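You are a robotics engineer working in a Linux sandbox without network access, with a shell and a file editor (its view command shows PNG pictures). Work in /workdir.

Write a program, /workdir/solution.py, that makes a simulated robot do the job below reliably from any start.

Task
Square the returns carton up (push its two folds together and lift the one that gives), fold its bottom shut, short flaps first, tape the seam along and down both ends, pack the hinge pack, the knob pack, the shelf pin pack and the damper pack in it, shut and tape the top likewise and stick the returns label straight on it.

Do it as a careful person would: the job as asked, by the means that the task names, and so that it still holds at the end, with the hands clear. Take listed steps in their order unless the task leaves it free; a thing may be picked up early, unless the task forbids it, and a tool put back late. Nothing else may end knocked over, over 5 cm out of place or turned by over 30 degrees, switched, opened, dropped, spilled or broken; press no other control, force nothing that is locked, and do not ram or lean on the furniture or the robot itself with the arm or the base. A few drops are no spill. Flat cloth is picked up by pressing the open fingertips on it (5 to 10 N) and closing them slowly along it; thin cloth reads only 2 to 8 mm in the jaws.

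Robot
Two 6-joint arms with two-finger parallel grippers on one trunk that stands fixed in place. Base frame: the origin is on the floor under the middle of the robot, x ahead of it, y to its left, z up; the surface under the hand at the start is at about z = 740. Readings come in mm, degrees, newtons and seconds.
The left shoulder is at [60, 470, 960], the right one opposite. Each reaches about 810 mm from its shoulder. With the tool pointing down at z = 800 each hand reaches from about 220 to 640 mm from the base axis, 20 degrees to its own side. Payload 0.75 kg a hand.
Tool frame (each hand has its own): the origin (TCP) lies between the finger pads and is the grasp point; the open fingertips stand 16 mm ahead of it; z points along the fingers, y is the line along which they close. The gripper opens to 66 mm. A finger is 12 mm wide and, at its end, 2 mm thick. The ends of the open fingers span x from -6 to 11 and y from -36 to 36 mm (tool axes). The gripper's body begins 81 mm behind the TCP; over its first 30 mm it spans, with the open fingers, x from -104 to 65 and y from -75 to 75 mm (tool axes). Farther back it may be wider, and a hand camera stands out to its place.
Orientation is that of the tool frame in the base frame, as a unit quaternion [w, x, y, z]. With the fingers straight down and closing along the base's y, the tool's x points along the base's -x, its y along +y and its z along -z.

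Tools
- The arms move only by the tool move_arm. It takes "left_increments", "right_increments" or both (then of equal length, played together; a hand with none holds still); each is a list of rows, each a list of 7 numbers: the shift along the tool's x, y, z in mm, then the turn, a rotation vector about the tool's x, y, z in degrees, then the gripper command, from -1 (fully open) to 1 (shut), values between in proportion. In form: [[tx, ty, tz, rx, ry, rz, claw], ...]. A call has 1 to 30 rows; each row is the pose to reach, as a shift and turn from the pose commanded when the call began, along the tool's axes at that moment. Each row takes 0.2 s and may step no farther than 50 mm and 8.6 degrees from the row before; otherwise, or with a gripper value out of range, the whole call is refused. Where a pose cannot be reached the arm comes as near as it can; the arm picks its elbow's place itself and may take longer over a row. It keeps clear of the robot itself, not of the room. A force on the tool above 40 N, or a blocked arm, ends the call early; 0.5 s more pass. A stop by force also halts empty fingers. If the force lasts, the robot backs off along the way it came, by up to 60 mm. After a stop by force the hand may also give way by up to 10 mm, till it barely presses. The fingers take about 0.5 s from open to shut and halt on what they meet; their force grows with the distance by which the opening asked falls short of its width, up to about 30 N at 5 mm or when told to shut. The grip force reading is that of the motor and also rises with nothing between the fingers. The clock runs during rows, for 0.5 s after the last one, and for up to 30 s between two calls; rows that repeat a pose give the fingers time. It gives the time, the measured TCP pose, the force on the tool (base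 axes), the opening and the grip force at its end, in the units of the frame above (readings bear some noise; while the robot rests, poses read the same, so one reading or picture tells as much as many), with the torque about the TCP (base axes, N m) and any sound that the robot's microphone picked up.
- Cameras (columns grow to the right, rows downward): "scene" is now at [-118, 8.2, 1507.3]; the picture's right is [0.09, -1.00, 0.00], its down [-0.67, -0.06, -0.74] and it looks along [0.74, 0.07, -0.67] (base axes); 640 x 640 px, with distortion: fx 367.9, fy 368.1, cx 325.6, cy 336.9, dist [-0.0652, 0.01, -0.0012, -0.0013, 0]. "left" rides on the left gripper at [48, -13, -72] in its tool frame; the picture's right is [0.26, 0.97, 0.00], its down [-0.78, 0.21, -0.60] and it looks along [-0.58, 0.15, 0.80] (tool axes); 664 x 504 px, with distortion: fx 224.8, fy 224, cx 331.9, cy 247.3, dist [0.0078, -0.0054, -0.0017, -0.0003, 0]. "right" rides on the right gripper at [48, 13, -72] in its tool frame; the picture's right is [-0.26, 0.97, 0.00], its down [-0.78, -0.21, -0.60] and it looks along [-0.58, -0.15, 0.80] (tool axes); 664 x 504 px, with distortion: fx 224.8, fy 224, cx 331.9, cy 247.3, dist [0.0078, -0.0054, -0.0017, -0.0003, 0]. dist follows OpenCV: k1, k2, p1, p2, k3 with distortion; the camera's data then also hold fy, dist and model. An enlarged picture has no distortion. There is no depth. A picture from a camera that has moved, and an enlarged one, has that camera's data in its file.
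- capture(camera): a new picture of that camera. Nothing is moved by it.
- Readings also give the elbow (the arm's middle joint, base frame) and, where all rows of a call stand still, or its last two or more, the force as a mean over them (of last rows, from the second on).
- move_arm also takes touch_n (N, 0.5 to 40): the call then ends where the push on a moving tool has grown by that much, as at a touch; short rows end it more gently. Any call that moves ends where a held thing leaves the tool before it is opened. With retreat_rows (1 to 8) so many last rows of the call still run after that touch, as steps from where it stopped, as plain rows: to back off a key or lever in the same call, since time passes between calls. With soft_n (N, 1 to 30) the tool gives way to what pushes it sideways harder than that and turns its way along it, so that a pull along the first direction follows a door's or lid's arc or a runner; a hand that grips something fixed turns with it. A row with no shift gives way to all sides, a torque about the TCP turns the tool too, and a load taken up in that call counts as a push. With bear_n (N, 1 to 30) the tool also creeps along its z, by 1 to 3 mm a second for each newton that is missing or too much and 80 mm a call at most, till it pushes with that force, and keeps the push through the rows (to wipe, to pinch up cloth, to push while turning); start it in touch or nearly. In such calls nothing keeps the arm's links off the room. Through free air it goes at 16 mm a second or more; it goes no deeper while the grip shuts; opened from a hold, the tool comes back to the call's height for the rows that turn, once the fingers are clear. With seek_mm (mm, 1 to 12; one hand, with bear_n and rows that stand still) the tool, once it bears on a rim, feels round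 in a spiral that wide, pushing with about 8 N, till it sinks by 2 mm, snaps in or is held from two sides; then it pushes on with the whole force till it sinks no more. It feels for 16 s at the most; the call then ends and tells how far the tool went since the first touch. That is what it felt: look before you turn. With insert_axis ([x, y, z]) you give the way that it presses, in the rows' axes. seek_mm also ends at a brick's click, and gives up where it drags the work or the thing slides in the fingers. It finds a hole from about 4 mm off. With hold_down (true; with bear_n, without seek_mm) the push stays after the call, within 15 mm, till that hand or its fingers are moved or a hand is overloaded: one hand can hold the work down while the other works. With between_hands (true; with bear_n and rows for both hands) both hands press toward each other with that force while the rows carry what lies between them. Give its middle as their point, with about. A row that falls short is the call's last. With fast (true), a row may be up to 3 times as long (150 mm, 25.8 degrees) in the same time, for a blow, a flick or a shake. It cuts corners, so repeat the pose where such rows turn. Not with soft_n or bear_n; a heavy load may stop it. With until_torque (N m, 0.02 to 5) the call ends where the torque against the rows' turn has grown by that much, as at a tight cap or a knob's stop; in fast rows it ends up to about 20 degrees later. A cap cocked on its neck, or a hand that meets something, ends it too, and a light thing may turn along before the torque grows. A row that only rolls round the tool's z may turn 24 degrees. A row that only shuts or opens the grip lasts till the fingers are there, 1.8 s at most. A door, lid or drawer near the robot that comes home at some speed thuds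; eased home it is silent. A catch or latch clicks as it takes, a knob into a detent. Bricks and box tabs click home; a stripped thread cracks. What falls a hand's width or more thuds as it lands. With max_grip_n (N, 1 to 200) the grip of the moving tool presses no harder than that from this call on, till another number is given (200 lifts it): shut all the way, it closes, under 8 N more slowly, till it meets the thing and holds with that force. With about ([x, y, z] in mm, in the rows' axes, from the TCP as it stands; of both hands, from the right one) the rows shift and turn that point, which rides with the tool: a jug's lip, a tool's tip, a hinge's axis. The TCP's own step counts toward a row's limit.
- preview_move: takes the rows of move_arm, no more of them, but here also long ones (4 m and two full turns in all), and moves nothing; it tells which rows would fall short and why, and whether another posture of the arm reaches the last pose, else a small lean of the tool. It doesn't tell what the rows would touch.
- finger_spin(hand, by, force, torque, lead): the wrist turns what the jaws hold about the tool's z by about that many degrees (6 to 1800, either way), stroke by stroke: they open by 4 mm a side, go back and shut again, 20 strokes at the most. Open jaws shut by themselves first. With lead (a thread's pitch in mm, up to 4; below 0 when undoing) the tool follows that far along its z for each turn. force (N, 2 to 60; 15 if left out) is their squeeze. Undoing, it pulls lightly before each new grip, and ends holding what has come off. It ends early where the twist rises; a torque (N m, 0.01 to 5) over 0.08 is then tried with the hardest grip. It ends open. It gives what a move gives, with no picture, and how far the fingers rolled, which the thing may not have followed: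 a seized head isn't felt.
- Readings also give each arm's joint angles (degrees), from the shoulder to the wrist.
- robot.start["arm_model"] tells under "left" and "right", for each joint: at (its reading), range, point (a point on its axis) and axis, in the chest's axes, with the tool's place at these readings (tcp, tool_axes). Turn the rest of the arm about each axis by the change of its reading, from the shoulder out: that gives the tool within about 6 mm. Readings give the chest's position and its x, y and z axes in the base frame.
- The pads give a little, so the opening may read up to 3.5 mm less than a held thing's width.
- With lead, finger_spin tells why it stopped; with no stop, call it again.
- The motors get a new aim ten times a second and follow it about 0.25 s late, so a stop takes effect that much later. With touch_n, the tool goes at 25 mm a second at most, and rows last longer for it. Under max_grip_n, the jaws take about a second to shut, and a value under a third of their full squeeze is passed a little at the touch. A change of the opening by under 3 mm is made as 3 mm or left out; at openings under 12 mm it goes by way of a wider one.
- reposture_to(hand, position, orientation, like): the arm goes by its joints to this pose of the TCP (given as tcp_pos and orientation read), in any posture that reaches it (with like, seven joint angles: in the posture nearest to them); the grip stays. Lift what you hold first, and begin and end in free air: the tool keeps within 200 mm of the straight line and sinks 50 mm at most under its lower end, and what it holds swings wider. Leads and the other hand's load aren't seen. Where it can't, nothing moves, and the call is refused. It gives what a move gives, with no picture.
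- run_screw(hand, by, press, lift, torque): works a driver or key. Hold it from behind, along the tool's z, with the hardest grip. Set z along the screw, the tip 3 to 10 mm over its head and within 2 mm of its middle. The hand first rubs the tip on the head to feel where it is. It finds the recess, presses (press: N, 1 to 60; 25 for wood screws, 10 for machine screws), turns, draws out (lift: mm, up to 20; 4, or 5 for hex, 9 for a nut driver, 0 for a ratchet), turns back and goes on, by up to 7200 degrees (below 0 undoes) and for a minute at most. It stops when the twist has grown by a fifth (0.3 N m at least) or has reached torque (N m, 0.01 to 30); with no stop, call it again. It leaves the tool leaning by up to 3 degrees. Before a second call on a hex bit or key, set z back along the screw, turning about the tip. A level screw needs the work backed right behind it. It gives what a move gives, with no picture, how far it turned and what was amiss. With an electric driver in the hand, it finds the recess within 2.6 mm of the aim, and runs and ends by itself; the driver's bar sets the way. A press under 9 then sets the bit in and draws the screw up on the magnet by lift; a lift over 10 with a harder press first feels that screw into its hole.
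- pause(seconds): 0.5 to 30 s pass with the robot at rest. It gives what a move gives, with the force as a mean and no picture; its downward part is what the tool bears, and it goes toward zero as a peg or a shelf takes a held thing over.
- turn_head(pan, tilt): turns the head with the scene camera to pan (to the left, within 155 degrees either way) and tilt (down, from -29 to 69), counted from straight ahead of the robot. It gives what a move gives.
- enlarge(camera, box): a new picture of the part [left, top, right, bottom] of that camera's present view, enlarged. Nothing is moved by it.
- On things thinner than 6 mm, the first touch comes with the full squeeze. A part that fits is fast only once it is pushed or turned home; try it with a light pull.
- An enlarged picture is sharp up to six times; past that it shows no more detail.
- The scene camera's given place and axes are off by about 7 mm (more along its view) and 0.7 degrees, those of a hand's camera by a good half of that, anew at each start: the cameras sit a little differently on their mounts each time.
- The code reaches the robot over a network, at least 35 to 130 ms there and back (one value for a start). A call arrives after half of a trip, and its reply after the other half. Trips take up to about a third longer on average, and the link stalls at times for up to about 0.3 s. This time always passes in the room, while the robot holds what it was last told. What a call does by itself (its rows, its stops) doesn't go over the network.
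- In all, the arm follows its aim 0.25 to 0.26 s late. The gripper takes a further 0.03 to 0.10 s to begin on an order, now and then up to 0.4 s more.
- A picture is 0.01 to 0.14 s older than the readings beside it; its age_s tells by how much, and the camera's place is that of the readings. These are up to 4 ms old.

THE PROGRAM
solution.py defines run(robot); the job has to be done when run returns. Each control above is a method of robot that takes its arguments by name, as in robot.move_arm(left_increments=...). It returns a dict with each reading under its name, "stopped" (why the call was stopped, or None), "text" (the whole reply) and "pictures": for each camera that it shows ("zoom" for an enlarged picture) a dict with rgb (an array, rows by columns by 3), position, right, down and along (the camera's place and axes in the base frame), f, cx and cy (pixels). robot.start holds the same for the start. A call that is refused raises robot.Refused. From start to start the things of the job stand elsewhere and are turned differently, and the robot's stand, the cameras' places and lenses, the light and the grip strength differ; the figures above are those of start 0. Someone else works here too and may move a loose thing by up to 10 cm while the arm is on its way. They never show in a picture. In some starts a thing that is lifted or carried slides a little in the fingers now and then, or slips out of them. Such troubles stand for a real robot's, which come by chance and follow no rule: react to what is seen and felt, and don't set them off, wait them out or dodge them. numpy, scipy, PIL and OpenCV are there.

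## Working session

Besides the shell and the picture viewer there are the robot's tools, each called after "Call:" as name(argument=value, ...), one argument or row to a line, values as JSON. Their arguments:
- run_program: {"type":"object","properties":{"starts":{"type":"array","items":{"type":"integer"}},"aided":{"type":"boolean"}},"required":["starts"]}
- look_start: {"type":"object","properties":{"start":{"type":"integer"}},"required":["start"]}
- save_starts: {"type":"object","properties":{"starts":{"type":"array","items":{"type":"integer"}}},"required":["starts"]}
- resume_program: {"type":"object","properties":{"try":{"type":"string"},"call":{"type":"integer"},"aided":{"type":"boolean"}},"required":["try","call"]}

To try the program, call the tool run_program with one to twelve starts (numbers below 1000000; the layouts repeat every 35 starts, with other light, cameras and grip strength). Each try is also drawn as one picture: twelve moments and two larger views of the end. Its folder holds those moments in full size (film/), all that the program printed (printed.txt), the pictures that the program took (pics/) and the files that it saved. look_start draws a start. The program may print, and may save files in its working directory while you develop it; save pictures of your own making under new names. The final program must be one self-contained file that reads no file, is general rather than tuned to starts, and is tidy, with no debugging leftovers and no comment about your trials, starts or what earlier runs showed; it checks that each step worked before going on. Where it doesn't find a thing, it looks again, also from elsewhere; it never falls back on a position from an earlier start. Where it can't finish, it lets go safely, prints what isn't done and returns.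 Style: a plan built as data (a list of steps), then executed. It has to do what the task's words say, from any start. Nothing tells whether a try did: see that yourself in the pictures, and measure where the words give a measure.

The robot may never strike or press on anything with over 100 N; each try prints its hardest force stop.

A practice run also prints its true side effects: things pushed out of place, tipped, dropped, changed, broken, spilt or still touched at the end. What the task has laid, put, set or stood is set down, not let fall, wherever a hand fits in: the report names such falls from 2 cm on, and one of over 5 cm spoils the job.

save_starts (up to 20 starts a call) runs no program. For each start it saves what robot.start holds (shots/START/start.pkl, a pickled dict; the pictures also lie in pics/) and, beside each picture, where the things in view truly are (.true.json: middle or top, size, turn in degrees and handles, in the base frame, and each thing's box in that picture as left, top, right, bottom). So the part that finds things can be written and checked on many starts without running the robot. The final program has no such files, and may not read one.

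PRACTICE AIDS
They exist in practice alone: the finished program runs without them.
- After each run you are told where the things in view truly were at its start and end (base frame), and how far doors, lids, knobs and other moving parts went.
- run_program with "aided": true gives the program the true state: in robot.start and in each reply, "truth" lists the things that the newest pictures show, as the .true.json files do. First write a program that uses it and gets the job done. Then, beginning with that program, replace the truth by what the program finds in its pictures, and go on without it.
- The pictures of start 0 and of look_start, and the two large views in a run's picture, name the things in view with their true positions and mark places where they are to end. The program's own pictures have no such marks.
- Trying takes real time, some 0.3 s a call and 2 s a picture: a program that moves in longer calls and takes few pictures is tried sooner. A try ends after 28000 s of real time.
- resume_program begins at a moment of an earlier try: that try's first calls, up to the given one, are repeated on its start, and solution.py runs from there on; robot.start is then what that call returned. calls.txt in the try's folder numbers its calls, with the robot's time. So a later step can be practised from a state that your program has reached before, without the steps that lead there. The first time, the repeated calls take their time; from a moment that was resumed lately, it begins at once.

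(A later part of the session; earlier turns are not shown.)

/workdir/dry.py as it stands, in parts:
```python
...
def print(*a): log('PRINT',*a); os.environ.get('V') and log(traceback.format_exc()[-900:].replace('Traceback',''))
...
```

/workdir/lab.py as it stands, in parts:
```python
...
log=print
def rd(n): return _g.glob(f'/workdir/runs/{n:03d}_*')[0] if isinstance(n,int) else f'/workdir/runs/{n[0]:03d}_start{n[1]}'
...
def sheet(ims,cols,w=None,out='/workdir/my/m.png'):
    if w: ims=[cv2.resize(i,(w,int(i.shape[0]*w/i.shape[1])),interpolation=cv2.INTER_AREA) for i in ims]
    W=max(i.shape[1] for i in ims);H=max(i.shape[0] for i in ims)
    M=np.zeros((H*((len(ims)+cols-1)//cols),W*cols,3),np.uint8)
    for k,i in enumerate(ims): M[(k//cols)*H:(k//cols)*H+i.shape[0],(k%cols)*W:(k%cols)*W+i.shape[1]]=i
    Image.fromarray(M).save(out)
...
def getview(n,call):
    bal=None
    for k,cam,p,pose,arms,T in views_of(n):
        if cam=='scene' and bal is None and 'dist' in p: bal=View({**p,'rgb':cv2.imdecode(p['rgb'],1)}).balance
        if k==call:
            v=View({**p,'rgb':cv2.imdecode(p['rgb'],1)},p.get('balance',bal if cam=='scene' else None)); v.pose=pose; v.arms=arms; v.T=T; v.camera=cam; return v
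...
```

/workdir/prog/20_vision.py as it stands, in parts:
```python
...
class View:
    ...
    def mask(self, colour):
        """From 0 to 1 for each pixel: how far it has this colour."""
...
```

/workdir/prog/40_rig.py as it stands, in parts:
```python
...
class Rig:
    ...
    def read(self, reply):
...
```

```bash
cd /workdir && cat dev/harness.py dev/p.py; ls dev; cat /tmp/t7.py; cat dry.py
```

```text
# ======================================================= development harness
import base64, builtins, json, os, pickle, sys, time, traceback, types, zlib
from PIL import Image
np.set_printoptions(precision=1, suppress=True, linewidth=220)
_mod = types.ModuleType('sol'); sys.modules['sol'] = _mod
for _n, _c in list(globals().items()):
    if isinstance(_c, type) and _c.__module__ == Pose.__module__ and _n != 'Pose':
        _c.__module__ = 'sol'; setattr(_mod, _n, _c)
Pose.__module__ = 'sol'; _mod.Pose = Pose
Rig.__getstate__ = lambda s: {k: v for k, v in s.__dict__.items() if k != 'robot'}
View.__getstate__ = lambda s: {**{k: v for k, v in s.__dict__.items() if k in ('told', 'pose', 'lens', 'distortion', 'balance')}, 'value': np.zeros((len(s.value), 0))}
Rig.heard = ''
def log(*a):
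    with open('log.txt', 'a') as f: builtins.print(*a, file=f)
class Spy:
    def __init__(s, robot, n=0):
        s.robot, s.n, s.start, s.Refused, s.t = robot, n, robot.start, robot.Refused, robot.start.get('t', 0)
        s.truth = {t['name']: t for t in robot.start.get('truth', [])}; s.picture = None; s.keep = False
    def __getattr__(s, name):
        def call(**k):
            s.n += 1
            try: r = getattr(s.robot, name)(**k)
            except s.robot.Refused as e:
                log(f'#{s.n} REFUSED {name}: {str(e)[:200]}'); raise
            s.t = r.get('t', s.t)
            if 'truth' in r: s.truth = {**s.truth, **{t['name']: t for t in r['truth']}}; s.fresh = [t['name'] for t in r['truth']]
            extra = [l for l in r['text'].split('\n') if l.strip() and not l.startswith(('t:', 'left_', 'right_', 'chest', 'head pan', 'right joints', 'left joints', 'stops so far'))]
            if extra and name not in ('capture', 'enlarge', 'turn_head'): log(f'#{s.n} {name}:', *[e[:200] for e in extra])
            for p in (r.get('pictures') or {}).values(): s.picture = p
            with open('calls.pkl', 'ab') as f: pickle.dump((s.n, name, k, {a: b for a, b in r.items() if a != 'pictures' or s.keep}), f)
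            return r
        return call
def true_carton(T):
    """pose (z toward the carton's top) and corner angle"""
    g = lambda n: T.get('returns carton' + n)
    pts = {}
    for w, d in (('front', (0, -1)), ('back', (0, 1)), ('left', (-1, 0)), ('right', (1, 0))):
        for e, u in (('top', 1), ('bottom', -1)):
            if g(f' {w} {e} flap'): pts[(d[0] * 121.8, d[1] * 86.8, u * (50.5 if d[1] else 46.9))] = g(f' {w} {e} flap')['pivot']
        t = g('' if w == 'front' else f' {w} wall')
        if t: pts[(d[0] * 121.8, d[1] * 86.8, 0)] = t['centre']
    if len(pts) < 4: return None
    A = np.array(list(pts)) * (-1, 1, 1); B = np.array(list(pts.values()), float)
    R = Rotation.align_vectors(B - B.mean(0), A - A.mean(0))[0].as_matrix()
    return Pose(B.mean(0) - R @ A.mean(0), R)
def tr(*names):
    T = SPY.truth
    log('    T', *[f"{''.join(w[:2] if w in('back',) else w[0] for w in k.split()[2:4])}={t['now']:.0f}" for k, t in sorted(T.items(), key=lambda kv: kv[0].split()[::-1]) if 'now' in t and abs(t['now']) > 2.5 and k in SPY.fresh and 'right wall' not in k and 'back wall' not in k],
        *[f"| {k.split()[-2][:3]}{k.split()[-1][:3]} {np.array(t['centre']).astype(int)} y{t['yaw']:.0f} t{t['tilt']:.0f}" for k, t in T.items() if k in ('returns carton',) + names])
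def st(note='', hands=HANDS):
    out = []
    for h in ([hands] if isinstance(hands, str) else hands):
        a = RIG.arms[h]
        out.append(f"{h[0]} {a.pose.p.round().astype(int)} e{(a.pose.p - a.target.p)} q{np.round(a.joints - a.goal, 1)} F{np.round(RIG.readings[h + '_ft_force']).astype(int)} w{RIG.width(h)}")
    log(f'#{SPY.n} t{SPY.t:.0f} {note}:', ' ; '.join(out))
def pic(name, at=None, span=500, camera='scene'):
    if at is not None and RIG.overview is None: RIG.look()
    v = RIG.look(camera, None if at is None else np.array(at, float), span)
    Image.fromarray(v.rgb).save(name + '.png'); pickle.dump((SPY.picture, v.pose, RIG.arms, SPY.truth), open(name + '.pkl', 'wb'))
    return v
def mark(name):
    os.makedirs('marks', exist_ok=True); pickle.dump((SPY.n, JOB), open(f'mark_{name}.pkl', 'wb')); log(f'== mark {name} #{SPY.n} t{SPY.t:.0f}')
_leg = Rig.leg
def _checked_leg(arm, state, waypoint):
    way = _leg(arm, state, waypoint); c, r = arm.balls(way[:, :6], None, NOTHING)
    for name, boxes in RIG.obstacles.items():
        g = min([(box_distance(b, c) - r).min() for b in boxes], default=99)
        if g < (-7 if name == 'table' else 2) and name != 'carton' and name not in JOB.packed and not (name in LOOKS and norm((JOB.places[name] @ BULKS[name][-2 if name == 'tape gun' else 0][0]) - c[:, 0]).min() < (95 if name == 'label' else 70) and (name not in PACKS or arm.opening > 55 or arm.opening == 22)): log(f'    !! #{SPY.n + 1} {arm.name} near {name}: {g:.0f}'); os.environ.get('B') and log('ball', [np.unravel_index((box_distance(b, c) - r).argmin(), c.shape[:2])[1] for b in boxes], [(box_distance(b, c) - r).min().round() for b in boxes], arm.pose_at(way[-1, :6]).p)
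    if strain(arm, way[-1, :6]) > 10: log(f'    !! #{SPY.n + 1} {arm.name} strain {strain(arm, way[-1, :6]):.1f}')
    return way
Rig.leg = staticmethod(_checked_leg)
_move = Rig.move
def _checked_move(s, *a, **k):
    out = _move(s, *a, **k); (c, r), (d, e) = *[a.balls(a.goal, None, NOTHING if a.load and not a.load[0] else None) for a in (s.left, s.right)],
    g = (norm(c[0][:, None] - d[0]) - r[:, None] - e).min()
    if g < 5: log(f'    !! #{SPY.n} arms {g:.0f} apart'); os.environ.get('B') and log(np.unravel_index((norm(c[0][:, None] - d[0]) - r[:, None] - e).argmin(), (len(r), len(e))), s.left.target.p, s.right.target.p)
    return out
Rig.move = _checked_move
KNOWN = {'left': [.45, .4, -.35, -3.0, .45, -1.5, 0, -2, 1.7, .2, 0, -.45], 'right': [.4, -.35, .3, -1.9, 1.6, -1.3, 5.5, 1, -1.7, -.2, -.1, .4]}
def run(robot):
    global SPY, JOB, RIG
    if STATE:
        n, JOB = pickle.loads(zlib.decompress(base64.b64decode(STATE))); SPY = Spy(robot, n); JOB.rig.robot = SPY; JOB.rig.read(robot.start)
    else:
        SPY = Spy(robot); JOB = Job(SPY)
    RIG = JOB.rig
    try: experiment(JOB, RIG)
    except Exception:
        log(traceback.format_exc()[-1500:])
        try: pic('fail'); tr()
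        except Exception: pass
def strain(arm, q):
    places, ax, links = arm.chain(q)
    t = sum(w * np.cross(ax[1], places[k] + links[k] @ p - places[1])[2] for k, p, w in LINK_WEIGHTS) / 1000
    return -t + (arm.torques(q, -arm.load[0] * Z, arm.load[1])[1] if arm.load else 0)
def carton_truth(T, near=-60):
    P = true_carton(T)
    if P is None: return None
    a = T['returns carton left wall']['now'] if 'returns carton left wall' in T else T.get('returns carton right wall', {'now': 180 - T.get('returns carton back wall', {'now': 90})['now']})['now']
    if abs(P.R[2, 2]) < .5 or P.p[2] < 780:
        b = T.get('returns carton back wall'); c = T.get('returns carton'); l = T.get('returns carton left wall')
        if c: e = turn(c['yaw'] * Z) @ X; p = np.array(c['centre']) + 85 * cos(a) * e
        elif b and l: e = unit((np.array(b['centre']) - l['centre']) * (1, 1, 0)); p = np.array(b['centre']) - 85 * cos(a) * e
        else: return None
        return Carton(Pose(p, axes(-np.cross(Z, e), x=e)), a)
    g = lambda w, e: T.get(f'returns carton {w} {e} flap', {})
    zs = {e: np.mean([g(w, e)['pivot'][2] for w in ('front', 'back', 'left', 'right') if g(w, e)] or [P.p[2]]) for e in ('top', 'bottom')}
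    end = max(zs, key=zs.get); Q = Pose(P.p, turn((wrap(P.yaw - near, 180) + near) * Z)); fl = np.zeros(4)
    mid = lambda w: np.mean([np.array(q) for q in [g(w, 'top').get('pivot'), g(w, 'bottom').get('pivot'), T.get('returns carton' + ('' if w == 'front' else f' {w} wall'), {}).get('centre')] if q is not None] or [np.full(3, np.nan)], 0)
    d, f = mid('right') - mid('left'), mid('back') - mid('front'); corner = a if end == 'bottom' else 180 - a
    if np.isfinite(d).all(): Q = Pose((mid('right') + mid('left')) / 2, turn((wrap(angle_of(*d[:2]) - near, 180) + near) * Z))
    elif np.isfinite(f).all(): Q = Pose((mid('back') + mid('front')) / 2, turn((wrap(angle_of(*f[:2]) - corner - near, 180) + near) * Z))
    for w in ('front', 'back', 'left', 'right'):
        if g(w, end): fl[int(round(angle_of(*(Q.inverse @ g(w, end)['pivot'])[:2]) / 90) + 1) % 4] = g(w, end)['now']
    out = Carton(Q, corner, fl, 0 if P.p[2] > 830 else 90); out.tilt = np.degrees(np.arccos(min(1, abs(P.R[2, 2])))); out.z = P.p[2]
    return out
def print(*a): log('PRINT', *a); builtins.print(*a)
def fresh(): return {k: SPY.truth[k] for k in getattr(SPY, 'fresh', [])}
def true_place(name, T):
    k = {'tape gun': 'red tape gun', 'label': 'returns label'}.get(name, name)
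    if k not in T: return None
    P = Pose(T[k]['centre'], turn((T[k]['yaw'] + 90 * (name == 'label')) * Z))
    return P @ Pose((141.5, -50, 0)) if name == 'tape gun' else P
def brief(P): return f'({P.p[0]:.0f},{P.p[1]:.0f},{P.yaw:.0f})'
def delta(A, B): return f'err({A.p[0] - B.p[0]:.1f},{A.p[1] - B.p[1]:.1f},{wrap(A.yaw - B.yaw, 180):.1f})'
def ints(a): return ','.join(f'{x:.0f}' for x in a)
if 'DRY' not in globals():
    _look = Rig.look
    def look(s, camera='scene', at=None, span=500):
        v = _look(s, camera, at, span); v.n = SPY.n
        ok, png = cv2.imencode('.png', v.rgb)
        with open('views.pkl', 'ab') as f: pickle.dump((SPY.n, camera, {**SPY.picture, 'rgb': png, 'balance': v.balance}, v.pose, {h: (a.joints, a.pose) for h, a in s.arms.items()}, fresh()), f)
        return v
    Rig.look = look
    _find = Job.find
    def find(s, name, *views):
        P = _find(s, name, *views); Q = true_place(name, SPY.truth)
        if s.rig.left.camera: log(f'  #{SPY.n} {name} {brief(P)}', Q and delta(P, Q) + '?' * (true_place(name, fresh()) is None))
        return P
    Job.find = find
    _see = Job.see_carton
    def see(s, *g, **k):
        n0 = SPY.n; g = g or (s.carton,)
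        with open('sees.pkl', 'ab') as f: pickle.dump((n0, g, k.get('hands', ())), f)
        C = _see(s, *g, **k); Q = carton_truth(fresh(), C.pose.yaw) if fresh() else None
        if s.rig.left.camera: log(f'  #{SPY.n} carton {brief(C.pose)} c{C.corner:.0f} [{ints(C.upper)}]', Q and f'{delta(C.pose, Q.pose)} c{Q.corner:.0f} [{ints(Q.upper)}]' + (f' TILT {Q.tilt:.0f}' if getattr(Q, 'tilt', 0) > 2 else ''))
        return C
    Job.see_carton = see
    _cal = calibrate
    def calibrate(job, *a):
        t = time.process_time(); _cal(job, *a); log(f'  cal {time.process_time() - t:.0f}s head', job.rig.head_error, *[f'\n   {h} {a.error} {a.camera.p}' for h, a in job.rig.arms.items()])
    _feel = feel_level
    def feel_level(rig, hand, pose):
        h = _feel(rig, hand, pose); log(f'  #{SPY.n} feel {hand} {h:.1f}'); return h
    _gun = see_gun_in_hand
    def see_gun_in_hand(job, hold):
        _gun(job, hold); h = job.held['right'][1]; d = gun_hold(48).inverse @ h; g = SPY.truth.get('red tape gun'); G = job.rig.right.pose @ h.inverse
        log(f'  #{SPY.n} hold', d.p, turn_of(d.R), 'w', job.rig.width('right'), *(('err', G @ vec(-141.5, 50, 0) - g['centre'], G @ vec(-235, 32, 0) - g['handles'][0]) if g else ()))
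    _lab = see_label
    def see_label(job, near):
        P = _lab(job, near); Q = true_place('label', fresh()); log(f'  #{SPY.n} label', P and delta(P, near), 'true', P and Q and delta(P, Q)); return P
def experiment(job, rig):
    for i, step in enumerate(PLAN):
        if getattr(job, 'step', 0) <= i < UNTIL:
            log(f'-{i} {step[0]} #{SPY.n} t{SPY.t:.0f}')
            pickle.dump((SPY.n, JOB), open(f'mark_{i}.pkl', 'wb'))
            if not carry_out(job, *step): log('GAVE UP'); return
            job.step = i + 1
    pickle.dump((SPY.n, JOB), open(f'mark_{job.step}.pkl', 'wb')); log(f'END #{SPY.n} t{SPY.t:.0f}')
c0.py
f1.py
f2.py
f3.py
f4.py
f5.py
f6.py
f7.py
g1.py
g2.py
g3.py
harness.py
k1.py
k2.py
l1.py
l2.py
p.py
s1.py
s2.py
s3.py
t0.py
t1.py
t2.py
t3.py
t4.py
t5.py
t6.py
t7.py
exec(open('/workdir/lab.py').read())
import re
def tape_trace(R,step,k0=0):
    n,job=ld(R,f'mark_{step}'); L=open(rd(R)+'/log.txt').read().split(f'-{step} tape')[1]
    m=re.search(r'#(\d+) hold \[(.*?)\] \[(.*?)\]',L); hold=gun_hold(48).nudged(np.array((m[2]+' '+m[3]).split(),float))
    m=re.search(r'#(\d+) carton \((.*?)\).*?err\((.*?)\)',L); x,y,yaw=map(float,m[2].split(',')); C=job.carton.but(pose=Pose((x,y,0),turn(yaw*Z))).pose; n0=int(m[1]); rig=job.rig
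    CT=C.slid(-np.array(m[3].split(','),float))
    for n,name,k,r in calls(R):
        if n0<n<n0+27 and 'right_increments' in k:
            rig.read(r); G=C.inverse@rig.right.pose@hold.inverse; g={t['name']:t for t in r.get('truth',[])}.get('red tape gun')
            if abs(G.p[0])<150: print(n,G.p.round(),f"t{-angle_of(G.R[0,0],G.R[2,0]):.0f}",r['right_gripper_width'],str(r.get('heard','')).replace('rip','r'),*(('dC',(CT.inverse@g['centre']-G@vec(-141.5,50,0)).round(),'dH',(CT.inverse@g['handles'][0]-G@vec(-235,32,0)).round()) if g else ()))
for s in (9,4,0): print(s); tape_trace((58,s),22)
"""kinematic dry run of the plan with faked sight; usage: dry.py start..."""
import os,sys,json,glob,pickle,shutil,subprocess,re
if len(sys.argv)!=2 or sys.argv[1]=='all':
    from concurrent.futures import ThreadPoolExecutor as T
    for out in T(2).map(lambda n:subprocess.run([sys.executable,__file__,str(n)],capture_output=True,text=True,env={**os.environ,'OMP_NUM_THREADS':'1'}),range(35) if sys.argv[1]=='all' else sys.argv[1:]): print((out.stdout+out.stderr[-600:]).strip())
    sys.exit()
N=int(sys.argv[1]); D=f'/tmp/dry{N}'; shutil.rmtree(D,ignore_errors=True); os.makedirs(D); os.chdir(D)
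DRY=True; STATE=None; UNTIL=int(os.environ.get('U',99))
exec(open('/workdir/lab.py').read().replace('log=print\n',''))
exec(compile(open('/workdir/dev/p.py').read(),'/workdir/dev/p.py','exec'))
def print(*a): log('PRINT',*a); os.environ.get('V') and log(traceback.format_exc()[-900:].replace('Traceback',''))
ATTEMPTS=1
S0=pickle.load(open(f'/workdir/shots/{N}/start.pkl','rb')); L0=layout_of(N); V0=View(S0['pictures']['scene'])
L0['tape gun']=L0['tape gun'] or find_on_table(V0,**LOOKS['tape gun'])
class Fake:
    class Refused(Exception): pass
    def __init__(s):
        s.A={h:Arm(h) for h in HANDS}; s.t=0
        s.q={h:np.delete(S0[h+'_joint angles'],2) for h in HANDS}; s.w={h:66 for h in HANDS}; s.start=s.reply()
    def reply(s,**k):
        r=dict(t=s.t,stopped=None,text='',**k)
        for h in HANDS:
            q=s.q[h]+s.A[h].lag(s.q[h],np.zeros(6)) if 'RIG' not in globals() else RIG.arms[h].goal
            P=s.A[h].nominal(q); w=s.w[h]
            if 'JOB' in globals():
                for n,Q in JOB.places.items():
                    if n!='label' and (JOB.held.get(h,[0])[0]==n or norm(Q@(vec(-182,31,0) if n=='tape gun' else 10*Z)-RIG.arms[h].target.p)<27): w=max(w,22 if n=='tape gun' else PACKS[n][1][1])
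            r.update({h+'_tcp_pos':P.p,h+'_orientation':np.roll(Rotation.from_matrix(P.R).as_quat(),1),h+'_joint angles':np.insert(q,2,0),h+'_gripper_width':round(w),h+'_ft_force':[0,0,0],h+'_ft_torque':[0,0,0],h+'_grip_force':0})
        return r
    def go(s,h,P,near):
        Q=s.A[h].nominal_postures(P); assert Q,('out of reach',h,P.p)
        q=min(Q,key=lambda q:abs(q-near).sum())
        if abs(q[4])<5 and abs(s.q[h][4])>=5 and np.any(RIG.arms[h].effort): log(f'    !! #{SPY.n} {h} singular')
        s.q[h]=q
    def reposture_to(s,hand,position,orientation,like):
        s.go(hand,Pose(position,Rotation.from_quat(np.roll(orientation,-1)).as_matrix()),np.delete(like,2)); s.t+=1; return s.reply()
    def move_arm(s,**k):
        for h in HANDS:
            P=s.A[h].nominal(s.q[h]); last=P; rows=k.get(h+'_increments',[]); assert len(rows)<=30
            for row in rows:
                n=P.nudged(row[:6]); assert norm(n.p-last.p)<50 and norm(turn_of(last.R.T@n.R))<8.6,'row too long'; last=n
                s.go(h,n,s.q[h]); s.w[h]=(1-row[6])*33
            if rows: T=.2*len(rows)+.7
        s.t+=T; return s.reply()
    def pause(s,**k): s.t+=k.get('seconds',1); return s.reply()
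    turn_head=pause
class FakeView:
    def shows(s,c,p): return np.ones(len(p),bool)
    def silhouette(s,shape): return np.ones((50,50),bool)
    def mask(s,c): return np.ones((50,50))
def _look(s,*a,**k): s.last_view=FakeView(); return s.last_view
Rig.look=_look
Job.find=lambda s,name,*v,**k: s.note(name,s.places.get(name) or L0[name])
def _see(s,*g,**k):
    if s.carton is None: return s.note_carton(Carton(L0['carton'],FLAT))
    f=sys._getframe(1)
    if f.f_code.co_name=='draw_near' and 'left' in f.f_locals: g=[s.carton.but(pose=Pose(f.f_locals['goal'].p,(f.f_locals['goal'] if TWO else s.carton.pose).R))]
    C=s.note_carton((g or [s.carton])[0]); pts=np.vstack([p@(np.array([(x,0,z) for x in np.linspace(-.5,.5,9) for z in (-.5,0,.5)])*z) for p,z in C.plates])
    for n,b in s.rig.obstacles.items():
        if n not in ('table','carton') and n not in s.packed and getattr(s,'step',0)>2 and gap_to(b,pts)<10: log(f'    !! #0 carton near {n}: {gap_to(b,pts):.0f}')
    return C
Job.see_carton=_see
_lf=leaflet_in
leaflet_in=lambda v:[(Pose((min(L0['tape gun'].p[0]+165,800)+105,-300,TABLE+150)),(200,760,300))]
def calibrate(job,*a):
    r=np.random.default_rng(N+int(os.environ.get('S',0)))
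    for arm in job.rig.arms.values(): arm.error=r.normal(size=12)*vec(.5,.5,.5,2.5,1.5,1.5,3,3,2,.2,.2,.4)
feel_level=lambda rig,hand,pose:(rig.move(**{hand:pose}),0)[1]
see_gun_in_hand=lambda job,hold: job.note_held('right','tape gun',hold)
see_label=lambda job,near: near
_sw=swing_over
def swing_over(job,hands,poses,force):
    loc=job.carton.pose.inverse@np.vstack([p@(np.array([(x,0,z) for x in np.linspace(-.5,.5,9) for z in (-.5,0,.5)])*z) for p,z in job.carton.plates])
    pts=np.vstack([(P+15*Z)@loc for P in poses])
    for n,b in job.rig.obstacles.items():
        if n not in ('table','carton') and gap_to(b,pts)<10: log(f'    !! #0 swing near {n}: {gap_to(b,pts):.0f}')
    _sw(job,hands,poses,force)
_carry=carry
def carry(job,lift,*a): log('CARRY',lift.hand,lift.name,lift.hold.p,a[-2].p); _carry(job,lift,*a)
_drag=drag
def drag(rig,*a,**k): globals()['TWO']=len(k)>1; log('DRAG',*[(h,w[0].p,w[1].p) for h,w in k.items()]); _drag(rig,*a,**k)
import signal
def _alarm(*a): raise Trouble('slow')
signal.signal(signal.SIGALRM,_alarm); signal.alarm(40)
run(Fake())
L=open('log.txt').read()
if os.environ.get('V'): builtins.print(L)
else:
    W={}; step=0
    for l in L.split('Traceback')[0].split('\n'):
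        if l.startswith('-'): step=l[1:].split()[0]
        if '!!' in l:
            t=re.sub(r'\s*!! #\d+ ','',l); key=(step,re.sub(r'-?[\d.]+','',t)); v=[float(x) for x in re.findall(r'-?[\d.]+',t)]
            W[key]=(max if 'strain' in t else min)(W.get(key,v),v)
    builtins.print(N,'c%d'%L.count('CARRY')+'d%d'%L.count('DRAG'),*[f"{s}:{k.replace(' near','').replace(' pack','').replace(':','').replace('left','L').replace('right','R').strip()}{v[0] if v else ''};" for (s,k),v in W.items()],*[l for l in L.split('\n') if l.startswith(('PRINT','END'))],L[len(L.split('Traceback')[0]):].strip().split('\n')[-1][-200:])
```

```bash
cd /workdir && ls runs | tail -12; ls runs/058_start0; cat runs/058_start0/printed.txt | tail -20; tail -40 runs/058_start0/log.txt | cut -c1-220
```

```text
057_start0
057_start12
057_start23
057_start4
057_start5
057_start9
058_start0
058_start12
058_start23
058_start4
058_start5
058_start9
calls.pkl
calls.txt
film
film.png
log.txt
mark_0.pkl
mark_1.pkl
mark_10.pkl
mark_11.pkl
mark_12.pkl
mark_13.pkl
mark_14.pkl
mark_15.pkl
mark_16.pkl
mark_17.pkl
mark_18.pkl
mark_19.pkl
mark_2.pkl
mark_20.pkl
mark_21.pkl
mark_22.pkl
mark_23.pkl
mark_3.pkl
mark_4.pkl
mark_5.pkl
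mark_6.pkl
mark_7.pkl
mark_8.pkl
mark_9.pkl
pics
printed.txt
sees.pkl
solution.py
views.pkl
stick the label on: the label is not in the fingers
stick the label on: the label is nowhere to be seen
stick the label on: the label is nowhere to be seen
-16 pack the damper pack #268 t621
  #269 carton (388,-33,-90) c93 [0,0,3,1] err(-6.4,0.1,-0.1) c92 [1,0,1,0]
  #271 damper pack (522,309,36) err(-5.8,0.3,-0.2)
-17 fold the short flaps of the top in #280 t648
  #281 carton (388,-34,-90) c93 [0,0,3,1] err(-6.4,-0.0,-0.2) c92 [1,0,1,0]
  #290 carton (388,-32,-92) c93 [1,67,2,66] err(-6.7,-0.6,-0.4) c92 [0,32,0,33]
  #295 carton (388,-31,-92) c93 [3,54,2,53] err(-6.9,-0.1,-0.4) c92 [0,51,0,52]
-18 fold the far long flap of the top over them #295 t685
  #312 carton (388,-31,-91) c92 [0,86,41,86] err(-6.6,0.4,0.4) c92 [0,84,40,89]
-19 fold the near long flap of the top over them #312 t740
  #324 carton (389,-33,-92) c92 [41,86,41,86] err(-5.6,-1.4,-0.2) c92 [42,89,40,89]
-20 press the top shut #324 t771
  #336 carton (389,-31,-91) c93 [52,89,52,89] err(-6.2,0.8,0.4) c92 [52,89,52,89]
-21 turn the top's seam toward the tape gun #336 t807
  #337 carton (387,-32,-92) c93 [57,89,52,89] err(-7.9,-1.0,-0.5) c92 [52,89,52,89]
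  #346 carton (395,-141,-35) c92 [54,89,54,89] err(-8.4,-0.2,-0.2) c92 [52,89,52,89]
-22 tape the top #346 t826
  #347 tape gun (619,-541,11) err(-10.5,9.9,1.2)?
  #350 tape gun (622,-544,11) err(-7.1,6.5,0.6)
  #358 hold [-1.7  0.1 -0.9] [-0.2  3.4  0.2] w 21.8 err [-8.   4.8 -3.3] [-6.8  2.9 -3. ]
  #359 carton (393,-140,-35) c92 [52,89,51,89] err(-10.5,0.8,-0.0) c92 [52,0,52,89]
#366 move_arm: heard: rip, snap, rip
#367 move_arm: heard: snap, rip
#370 move_arm: heard: rip
#371 move_arm: heard: rip, rip
#375 move_arm: heard: rip, rip
#376 move_arm: heard: rip, rip
#378 move_arm: heard: rip
#379 move_arm: heard: rip, snap, rip
#380 move_arm: heard: rip
#382 move_arm: heard: snap
  #392 carton (394,-138,-33) c92 [90,90,90,90] err(-9.6,1.0,0.2) c92 [90,90,90,90]
-23 stick the label on #395 t954
  #398 label (587,179,-0) err(-8.4,-1.1,-0.1)
  #399 carton (395,-138,-33) c91 [90,90,90,90] err(-9.4,1.3,0.4) c92 [90,90,0,0]
  #406 label None true None
PRINT stick the label on: the label is not in the fingers
PRINT stick the label on: the label is nowhere to be seen
PRINT stick the label on: the label is nowhere to be seen
GAVE UP
```

```bash
cd /workdir && cat > /tmp/l1.py <<'E'
exec(open('/workdir/lab.py').read())
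ims=[]
for s in (0,23):
    R=(58,s); L=open(rd(R)+'/log.txt').read(); import re
    n=int(re.search(r'#(\d+) label None',L)[1]); v=getview(R,n)
    T=v.T.get('returns label'); print(s,n,T)
    ims+=[v.rgb.copy(),np.dstack([v.mask('white')*255]*3).astype(np.uint8)]
sheet(ims,2,600)
E
python3 /tmp/l1.py
```

```text
0 406 {'name': 'returns label', 'centre': [378.0, -177.0, 859.0], 'size': [76.0, 114.0, 0.0], 'yaw': -122.0, 'tilt': 15, 'foot_top_z': [845.0, 874.0]}
23 440 {'name': 'returns label', 'centre': [348.0, -175.0, 860.0], 'size': [76.0, 114.0, 0.0], 'yaw': -125.0, 'tilt': 15, 'foot_top_z': [845.0, 876.0]}
```

View /workdir/my/m.png

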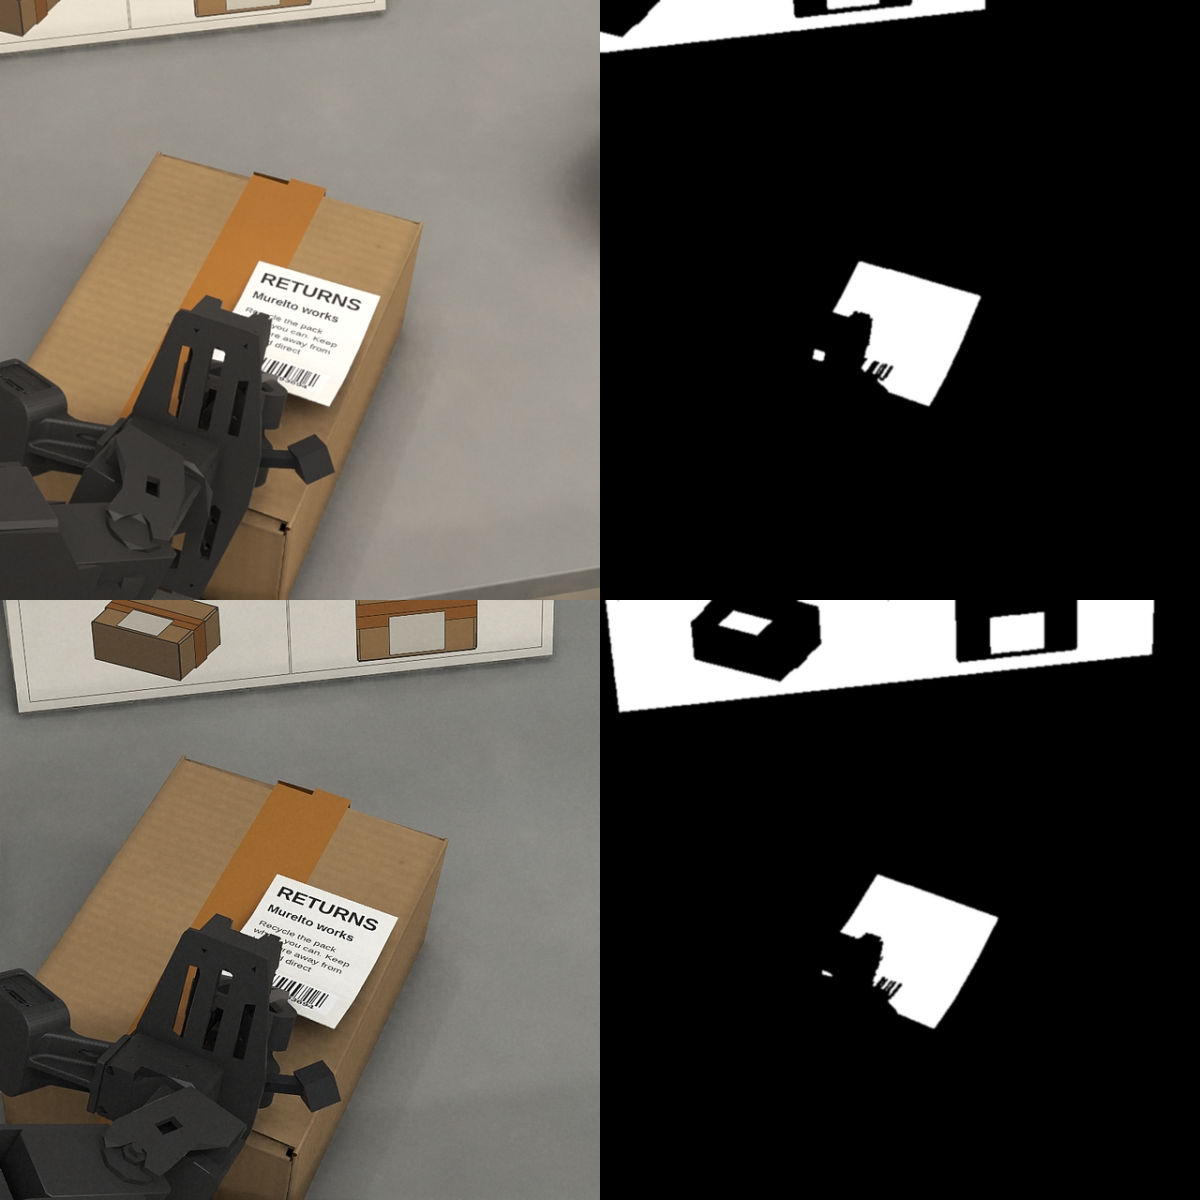

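```bash
cd /workdir && python3 /tmp/t7.py; cat dev/l2.py
```

```text
9
375 [149.  -0.  -8.] t96 22.0  dC [-3. -1.  1.] dH [-2. -3.  1.]
376 [141.  -1.  -6.] t96 22.0  dC [-2. -1.  1.] dH [-2. -2.  1.]
377 [112.   1.  -1.] t101 24.3 r dC [ 6. -1.  1.] dH [-7. -2. -0.]
378 [109.   0.  46.] t101 24.7 snap, r dC [ 7. -1.  1.] dH [-8. -1.  0.]
379 [138.  -0.  43.] t94 22.0  dC [-1. -3. -2.] dH [-3. -3. -3.]
380 [112.  -1.  71.] t88 22.0  dC [-1. -4. -2.] dH [-2. -3. -3.]
381 [113.  -0.  65.] t88 22.0 r dC [-2. -4. -2.] dH [-1. -2. -2.]
382 [29. -2. 66.] t86 22.0  dC [-2. -5. -3.] dH [-1. -2. -3.]
386 [-110.   -0.   65.] t67 22.0 snap, r, r, r dC [-1. -6. -2.] dH [-2. -1. -3.]
387 [-142.   -0.   36.] t37 22.0  dC [ 0. -7. -4.] dH [ 1. -2. -2.]
388 [-114.    2.   51.] t30 24.3 r dC [ -4. -12. -13.] dH [ 4. -1.  3.]
389 [-111.   -3.    7.] t30 24.7  dC [ -6. -15. -14.] dH [4. 1. 3.]
390 [-108.   -3.    3.] t38 24.7  dC [ -7. -14. -13.] dH [5. 1. 2.]
391 [-108.   -2.    8.] t42 24.7 snap dC [ -8. -15. -12.] dH [5. 2. 2.]
392 [-143.   -1.   -5.] t50 23.2  dC [ -5. -12. -10.] dH [ 4.  0. -1.]
395 [-16. -68. 138.] t120 21.7  dC [-7.  2. -3.] dH [-5.  2. -3.]
4
367 [148.   1.  -6.] t96 21.8  dC [-4.  2. -7.] dH [-4.  3. -7.]
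368 [140.  -2.  -5.] t96 21.8  dC [-4.  1. -7.] dH [-5.  4. -6.]
369 [120.  -2.  -2.] t100 23.0 r dC [ 1.  2. -6.] dH [-11.   3.  -7.]
370 [120.  -0.  46.] t100 23.0 r, snap, r dC [ 0.  2. -6.] dH [-11.   3.  -7.]
371 [136.  -1.  42.] t94 21.8 r dC [-3.  2. -8.] dH [ -7.   4. -10.]
372 [114.   1.  74.] t88 21.8  dC [-3.  2. -9.] dH [ -5.   4. -10.]
373 [117.   2.  73.] t87 21.8 r dC [-3.  2. -9.] dH [ -5.   4. -10.]
374 [31.  1. 74.] t86 21.8 r, r dC [-3.  2. -9.] dH [ -5.   4. -10.]
378 [-103.    1.   70.] t66 22.1 r, r, r, r dC [ 3.  2. -8.] dH [ -2.   4. -12.]
379 [-144.    1.   47.] t35 21.8 r dC [ 6.  1. -7.] dH [  5.   5. -10.]
380 [-133.    4.   58.] t30 22.4  dC [  5.   1. -10.] dH [ 7.  6. -5.]
381 [-144.   13.   39.] t27 21.8  dC [ 4. -2. -4.] dH [ 3.  8. -9.]
382 [-146.   11.   41.] t35 22.1  dC [ 4. -1. -4.] dH [  1.   7. -10.]
383 [-146.   14.   43.] t40 22.1  dC [ 4. -2. -5.] dH [  0.   8. -11.]
384 [-146.   16.   45.] t44 22.1  dC [ 3. -3. -5.] dH [ -1.   8. -10.]
385 [-145.   19.   47.] t48 21.8  dC [ 2. -2. -5.] dH [ -2.   9. -10.]
386 [-144.   21.   49.] t52 21.8  dC [ 1. -4. -6.] dH [-2. 10. -9.]
0
364 [149.   2.  -4.] t96 21.8  dC [-4. -1.  4.] dH [-3.  0.  3.]
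365 [143.  -1.  -4.] t95 21.8  dC [-5. -1.  3.] dH [-3. -0.  3.]
366 [122.  -3.  -1.] t100 23.5 r, snap, r dC [ 1. -1.  4.] dH [-10.  -1.   3.]
367 [121.  -2.  44.] t100 23.5 snap, r dC [ 1. -1.  4.] dH [-10.   0.   3.]
368 [138.  -0.  43.] t94 22.1  dC [-4. -2.  3.] dH [-6. -0.  2.]
369 [112.   1.  71.] t88 21.8  dC [-4. -2.  2.] dH [-6. -1.  1.]
370 [112.  -1.  62.] t88 21.8 r dC [-4. -2.  2.] dH [-5.  0.  2.]
371 [25. -4. 62.] t87 21.8 r, r dC [-6. -1.  2.] dH [-5.  1.  1.]
375 [-43.  -5.  63.] t77 21.8 r, r dC [-6. -2.  1.] dH [-6.  1.  1.]
376 [-113.   -5.   63.] t67 21.8 r, r dC [-6. -3.  1.] dH [-7. -0.  0.]
377 [-142.    0.   38.] t36 21.8  dC [-6. -4. -2.] dH [-6. -1. -2.]
378 [-119.    1.   53.] t30 22.8 r dC [-7. -5. -6.] dH [-3. -1.  3.]
379 [-119.   -2.    8.] t30 22.8 r, snap, r dC [-6. -4. -6.] dH [-2. -1.  4.]
380 [-116.   -4.    2.] t38 22.8 r dC [-7. -3. -6.] dH [-2. -1.  3.]
381 [-115.   -4.    2.] t43 22.8  dC [-8. -3. -6.] dH [-2. -1.  3.]
382 [-116.   -4.    2.] t47 22.8 snap dC [-8. -3. -5.] dH [-1. -0.  2.]
383 [-145.   -1.   -5.] t50 22.8  dC [-8. -4. -5.] dH [-2. -1.  3.]
def experiment(job, rig):
    pic('s'); C = job.C; pinch = placing((3, 0, 9), (-48, 0, 0), axes((cos(27), 0, -sin(27)), x=-Y)); G = C @ Pose((0, -44, 54.1))
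    rig.move(speed=40, left=G @ pinch + 4 * Z); lab()
    def dab(x, h=0, F=0): return Press(G @ placing(TIP, (x, 0, h), from_end(1, 72)[0] @ turn(180 * Z)), -F * Z)
    rig.grip(right=44); rig.travel('right', dab(40, 40).pose); rig.move(speed=50, right=[dab(40, 2), dab(40, 0, 12)]); st('press'); pic('b0', G.p, 300); lab()
    rig.grip(left=10); st('open', 'left'); lab(); rig.move(speed=30, left=G @ (pinch + (-30, 0, 10))); st('out', 'left'); pic('b1', G.p, 300); lab()
    rig.move(left=G @ (pinch + (-130, 0, 40))); rig.move(right=dab(40, 30)); pic('b2', G.p, 200); lab()
    for x in (0, -40): rig.move(speed=70, dwell=2, right=[dab(x, 15), dab(x, 2), dab(x, 0, 12)]); rig.move(right=[dab(x, 2), dab(x, 15)]); lab()
    rig.move(right=dab(120, 60)); pic('b3', G.p, 200); mark('labelled')
    def at(a): return Pose(vec(*C.p[:2], TABLE + 88.6 * sin(a) + max(137 * cos(a), -54.1 * cos(a)) + 15), C.R @ turn(a * X))
    A = range(0, 181, 10); rig.grip(left=0, right=66)
    for h, s in ENDS.items(): rig.travel(h, clamp(C, s, 70).pose, [clamp(at(a), s) for a in A]); pic('c' + h, camera=h)
    mark('flip')
    both(rig, lambda s: [clamp(C, s), clamp(C, s, 0, 10)], speed=60, dwell=2); st('clamp'); tr()
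    both(rig, lambda s: [clamp(at(a), s, 0, 10) for a in A[:10]], speed=100); st('half'); tr(); pic('b6', C.p, 500); lab()
    both(rig, lambda s: [clamp(at(a), s, 0, 10) for a in A[10:]], speed=100); U = at(180) - 15 * Z; both(rig, lambda s: clamp(U, s, 0, 10), speed=40); st('down'); tr(); pic('b7', C.p, 500)
    both(rig, lambda s: [clamp(U, s), clamp(U, s, 50)], speed=60); tr(); pic('b8', U.p, 500); mark('up')
```

```bash
cd /workdir && cat > /tmp/l2.py <<'E'
exec(open('/workdir/lab.py').read())
import re
ims=[]
for s in (0,9):
    R=(58,s); L=open(rd(R)+'/log.txt').read()
    n=int(re.findall(r'#(\d+) hold',L)[1])
    ims+=[getview(R,n-1).rgb,getview(R,n).rgb]
sheet(ims,2,600)
E
python3 /tmp/l2.py
```

```text
(no output)
```

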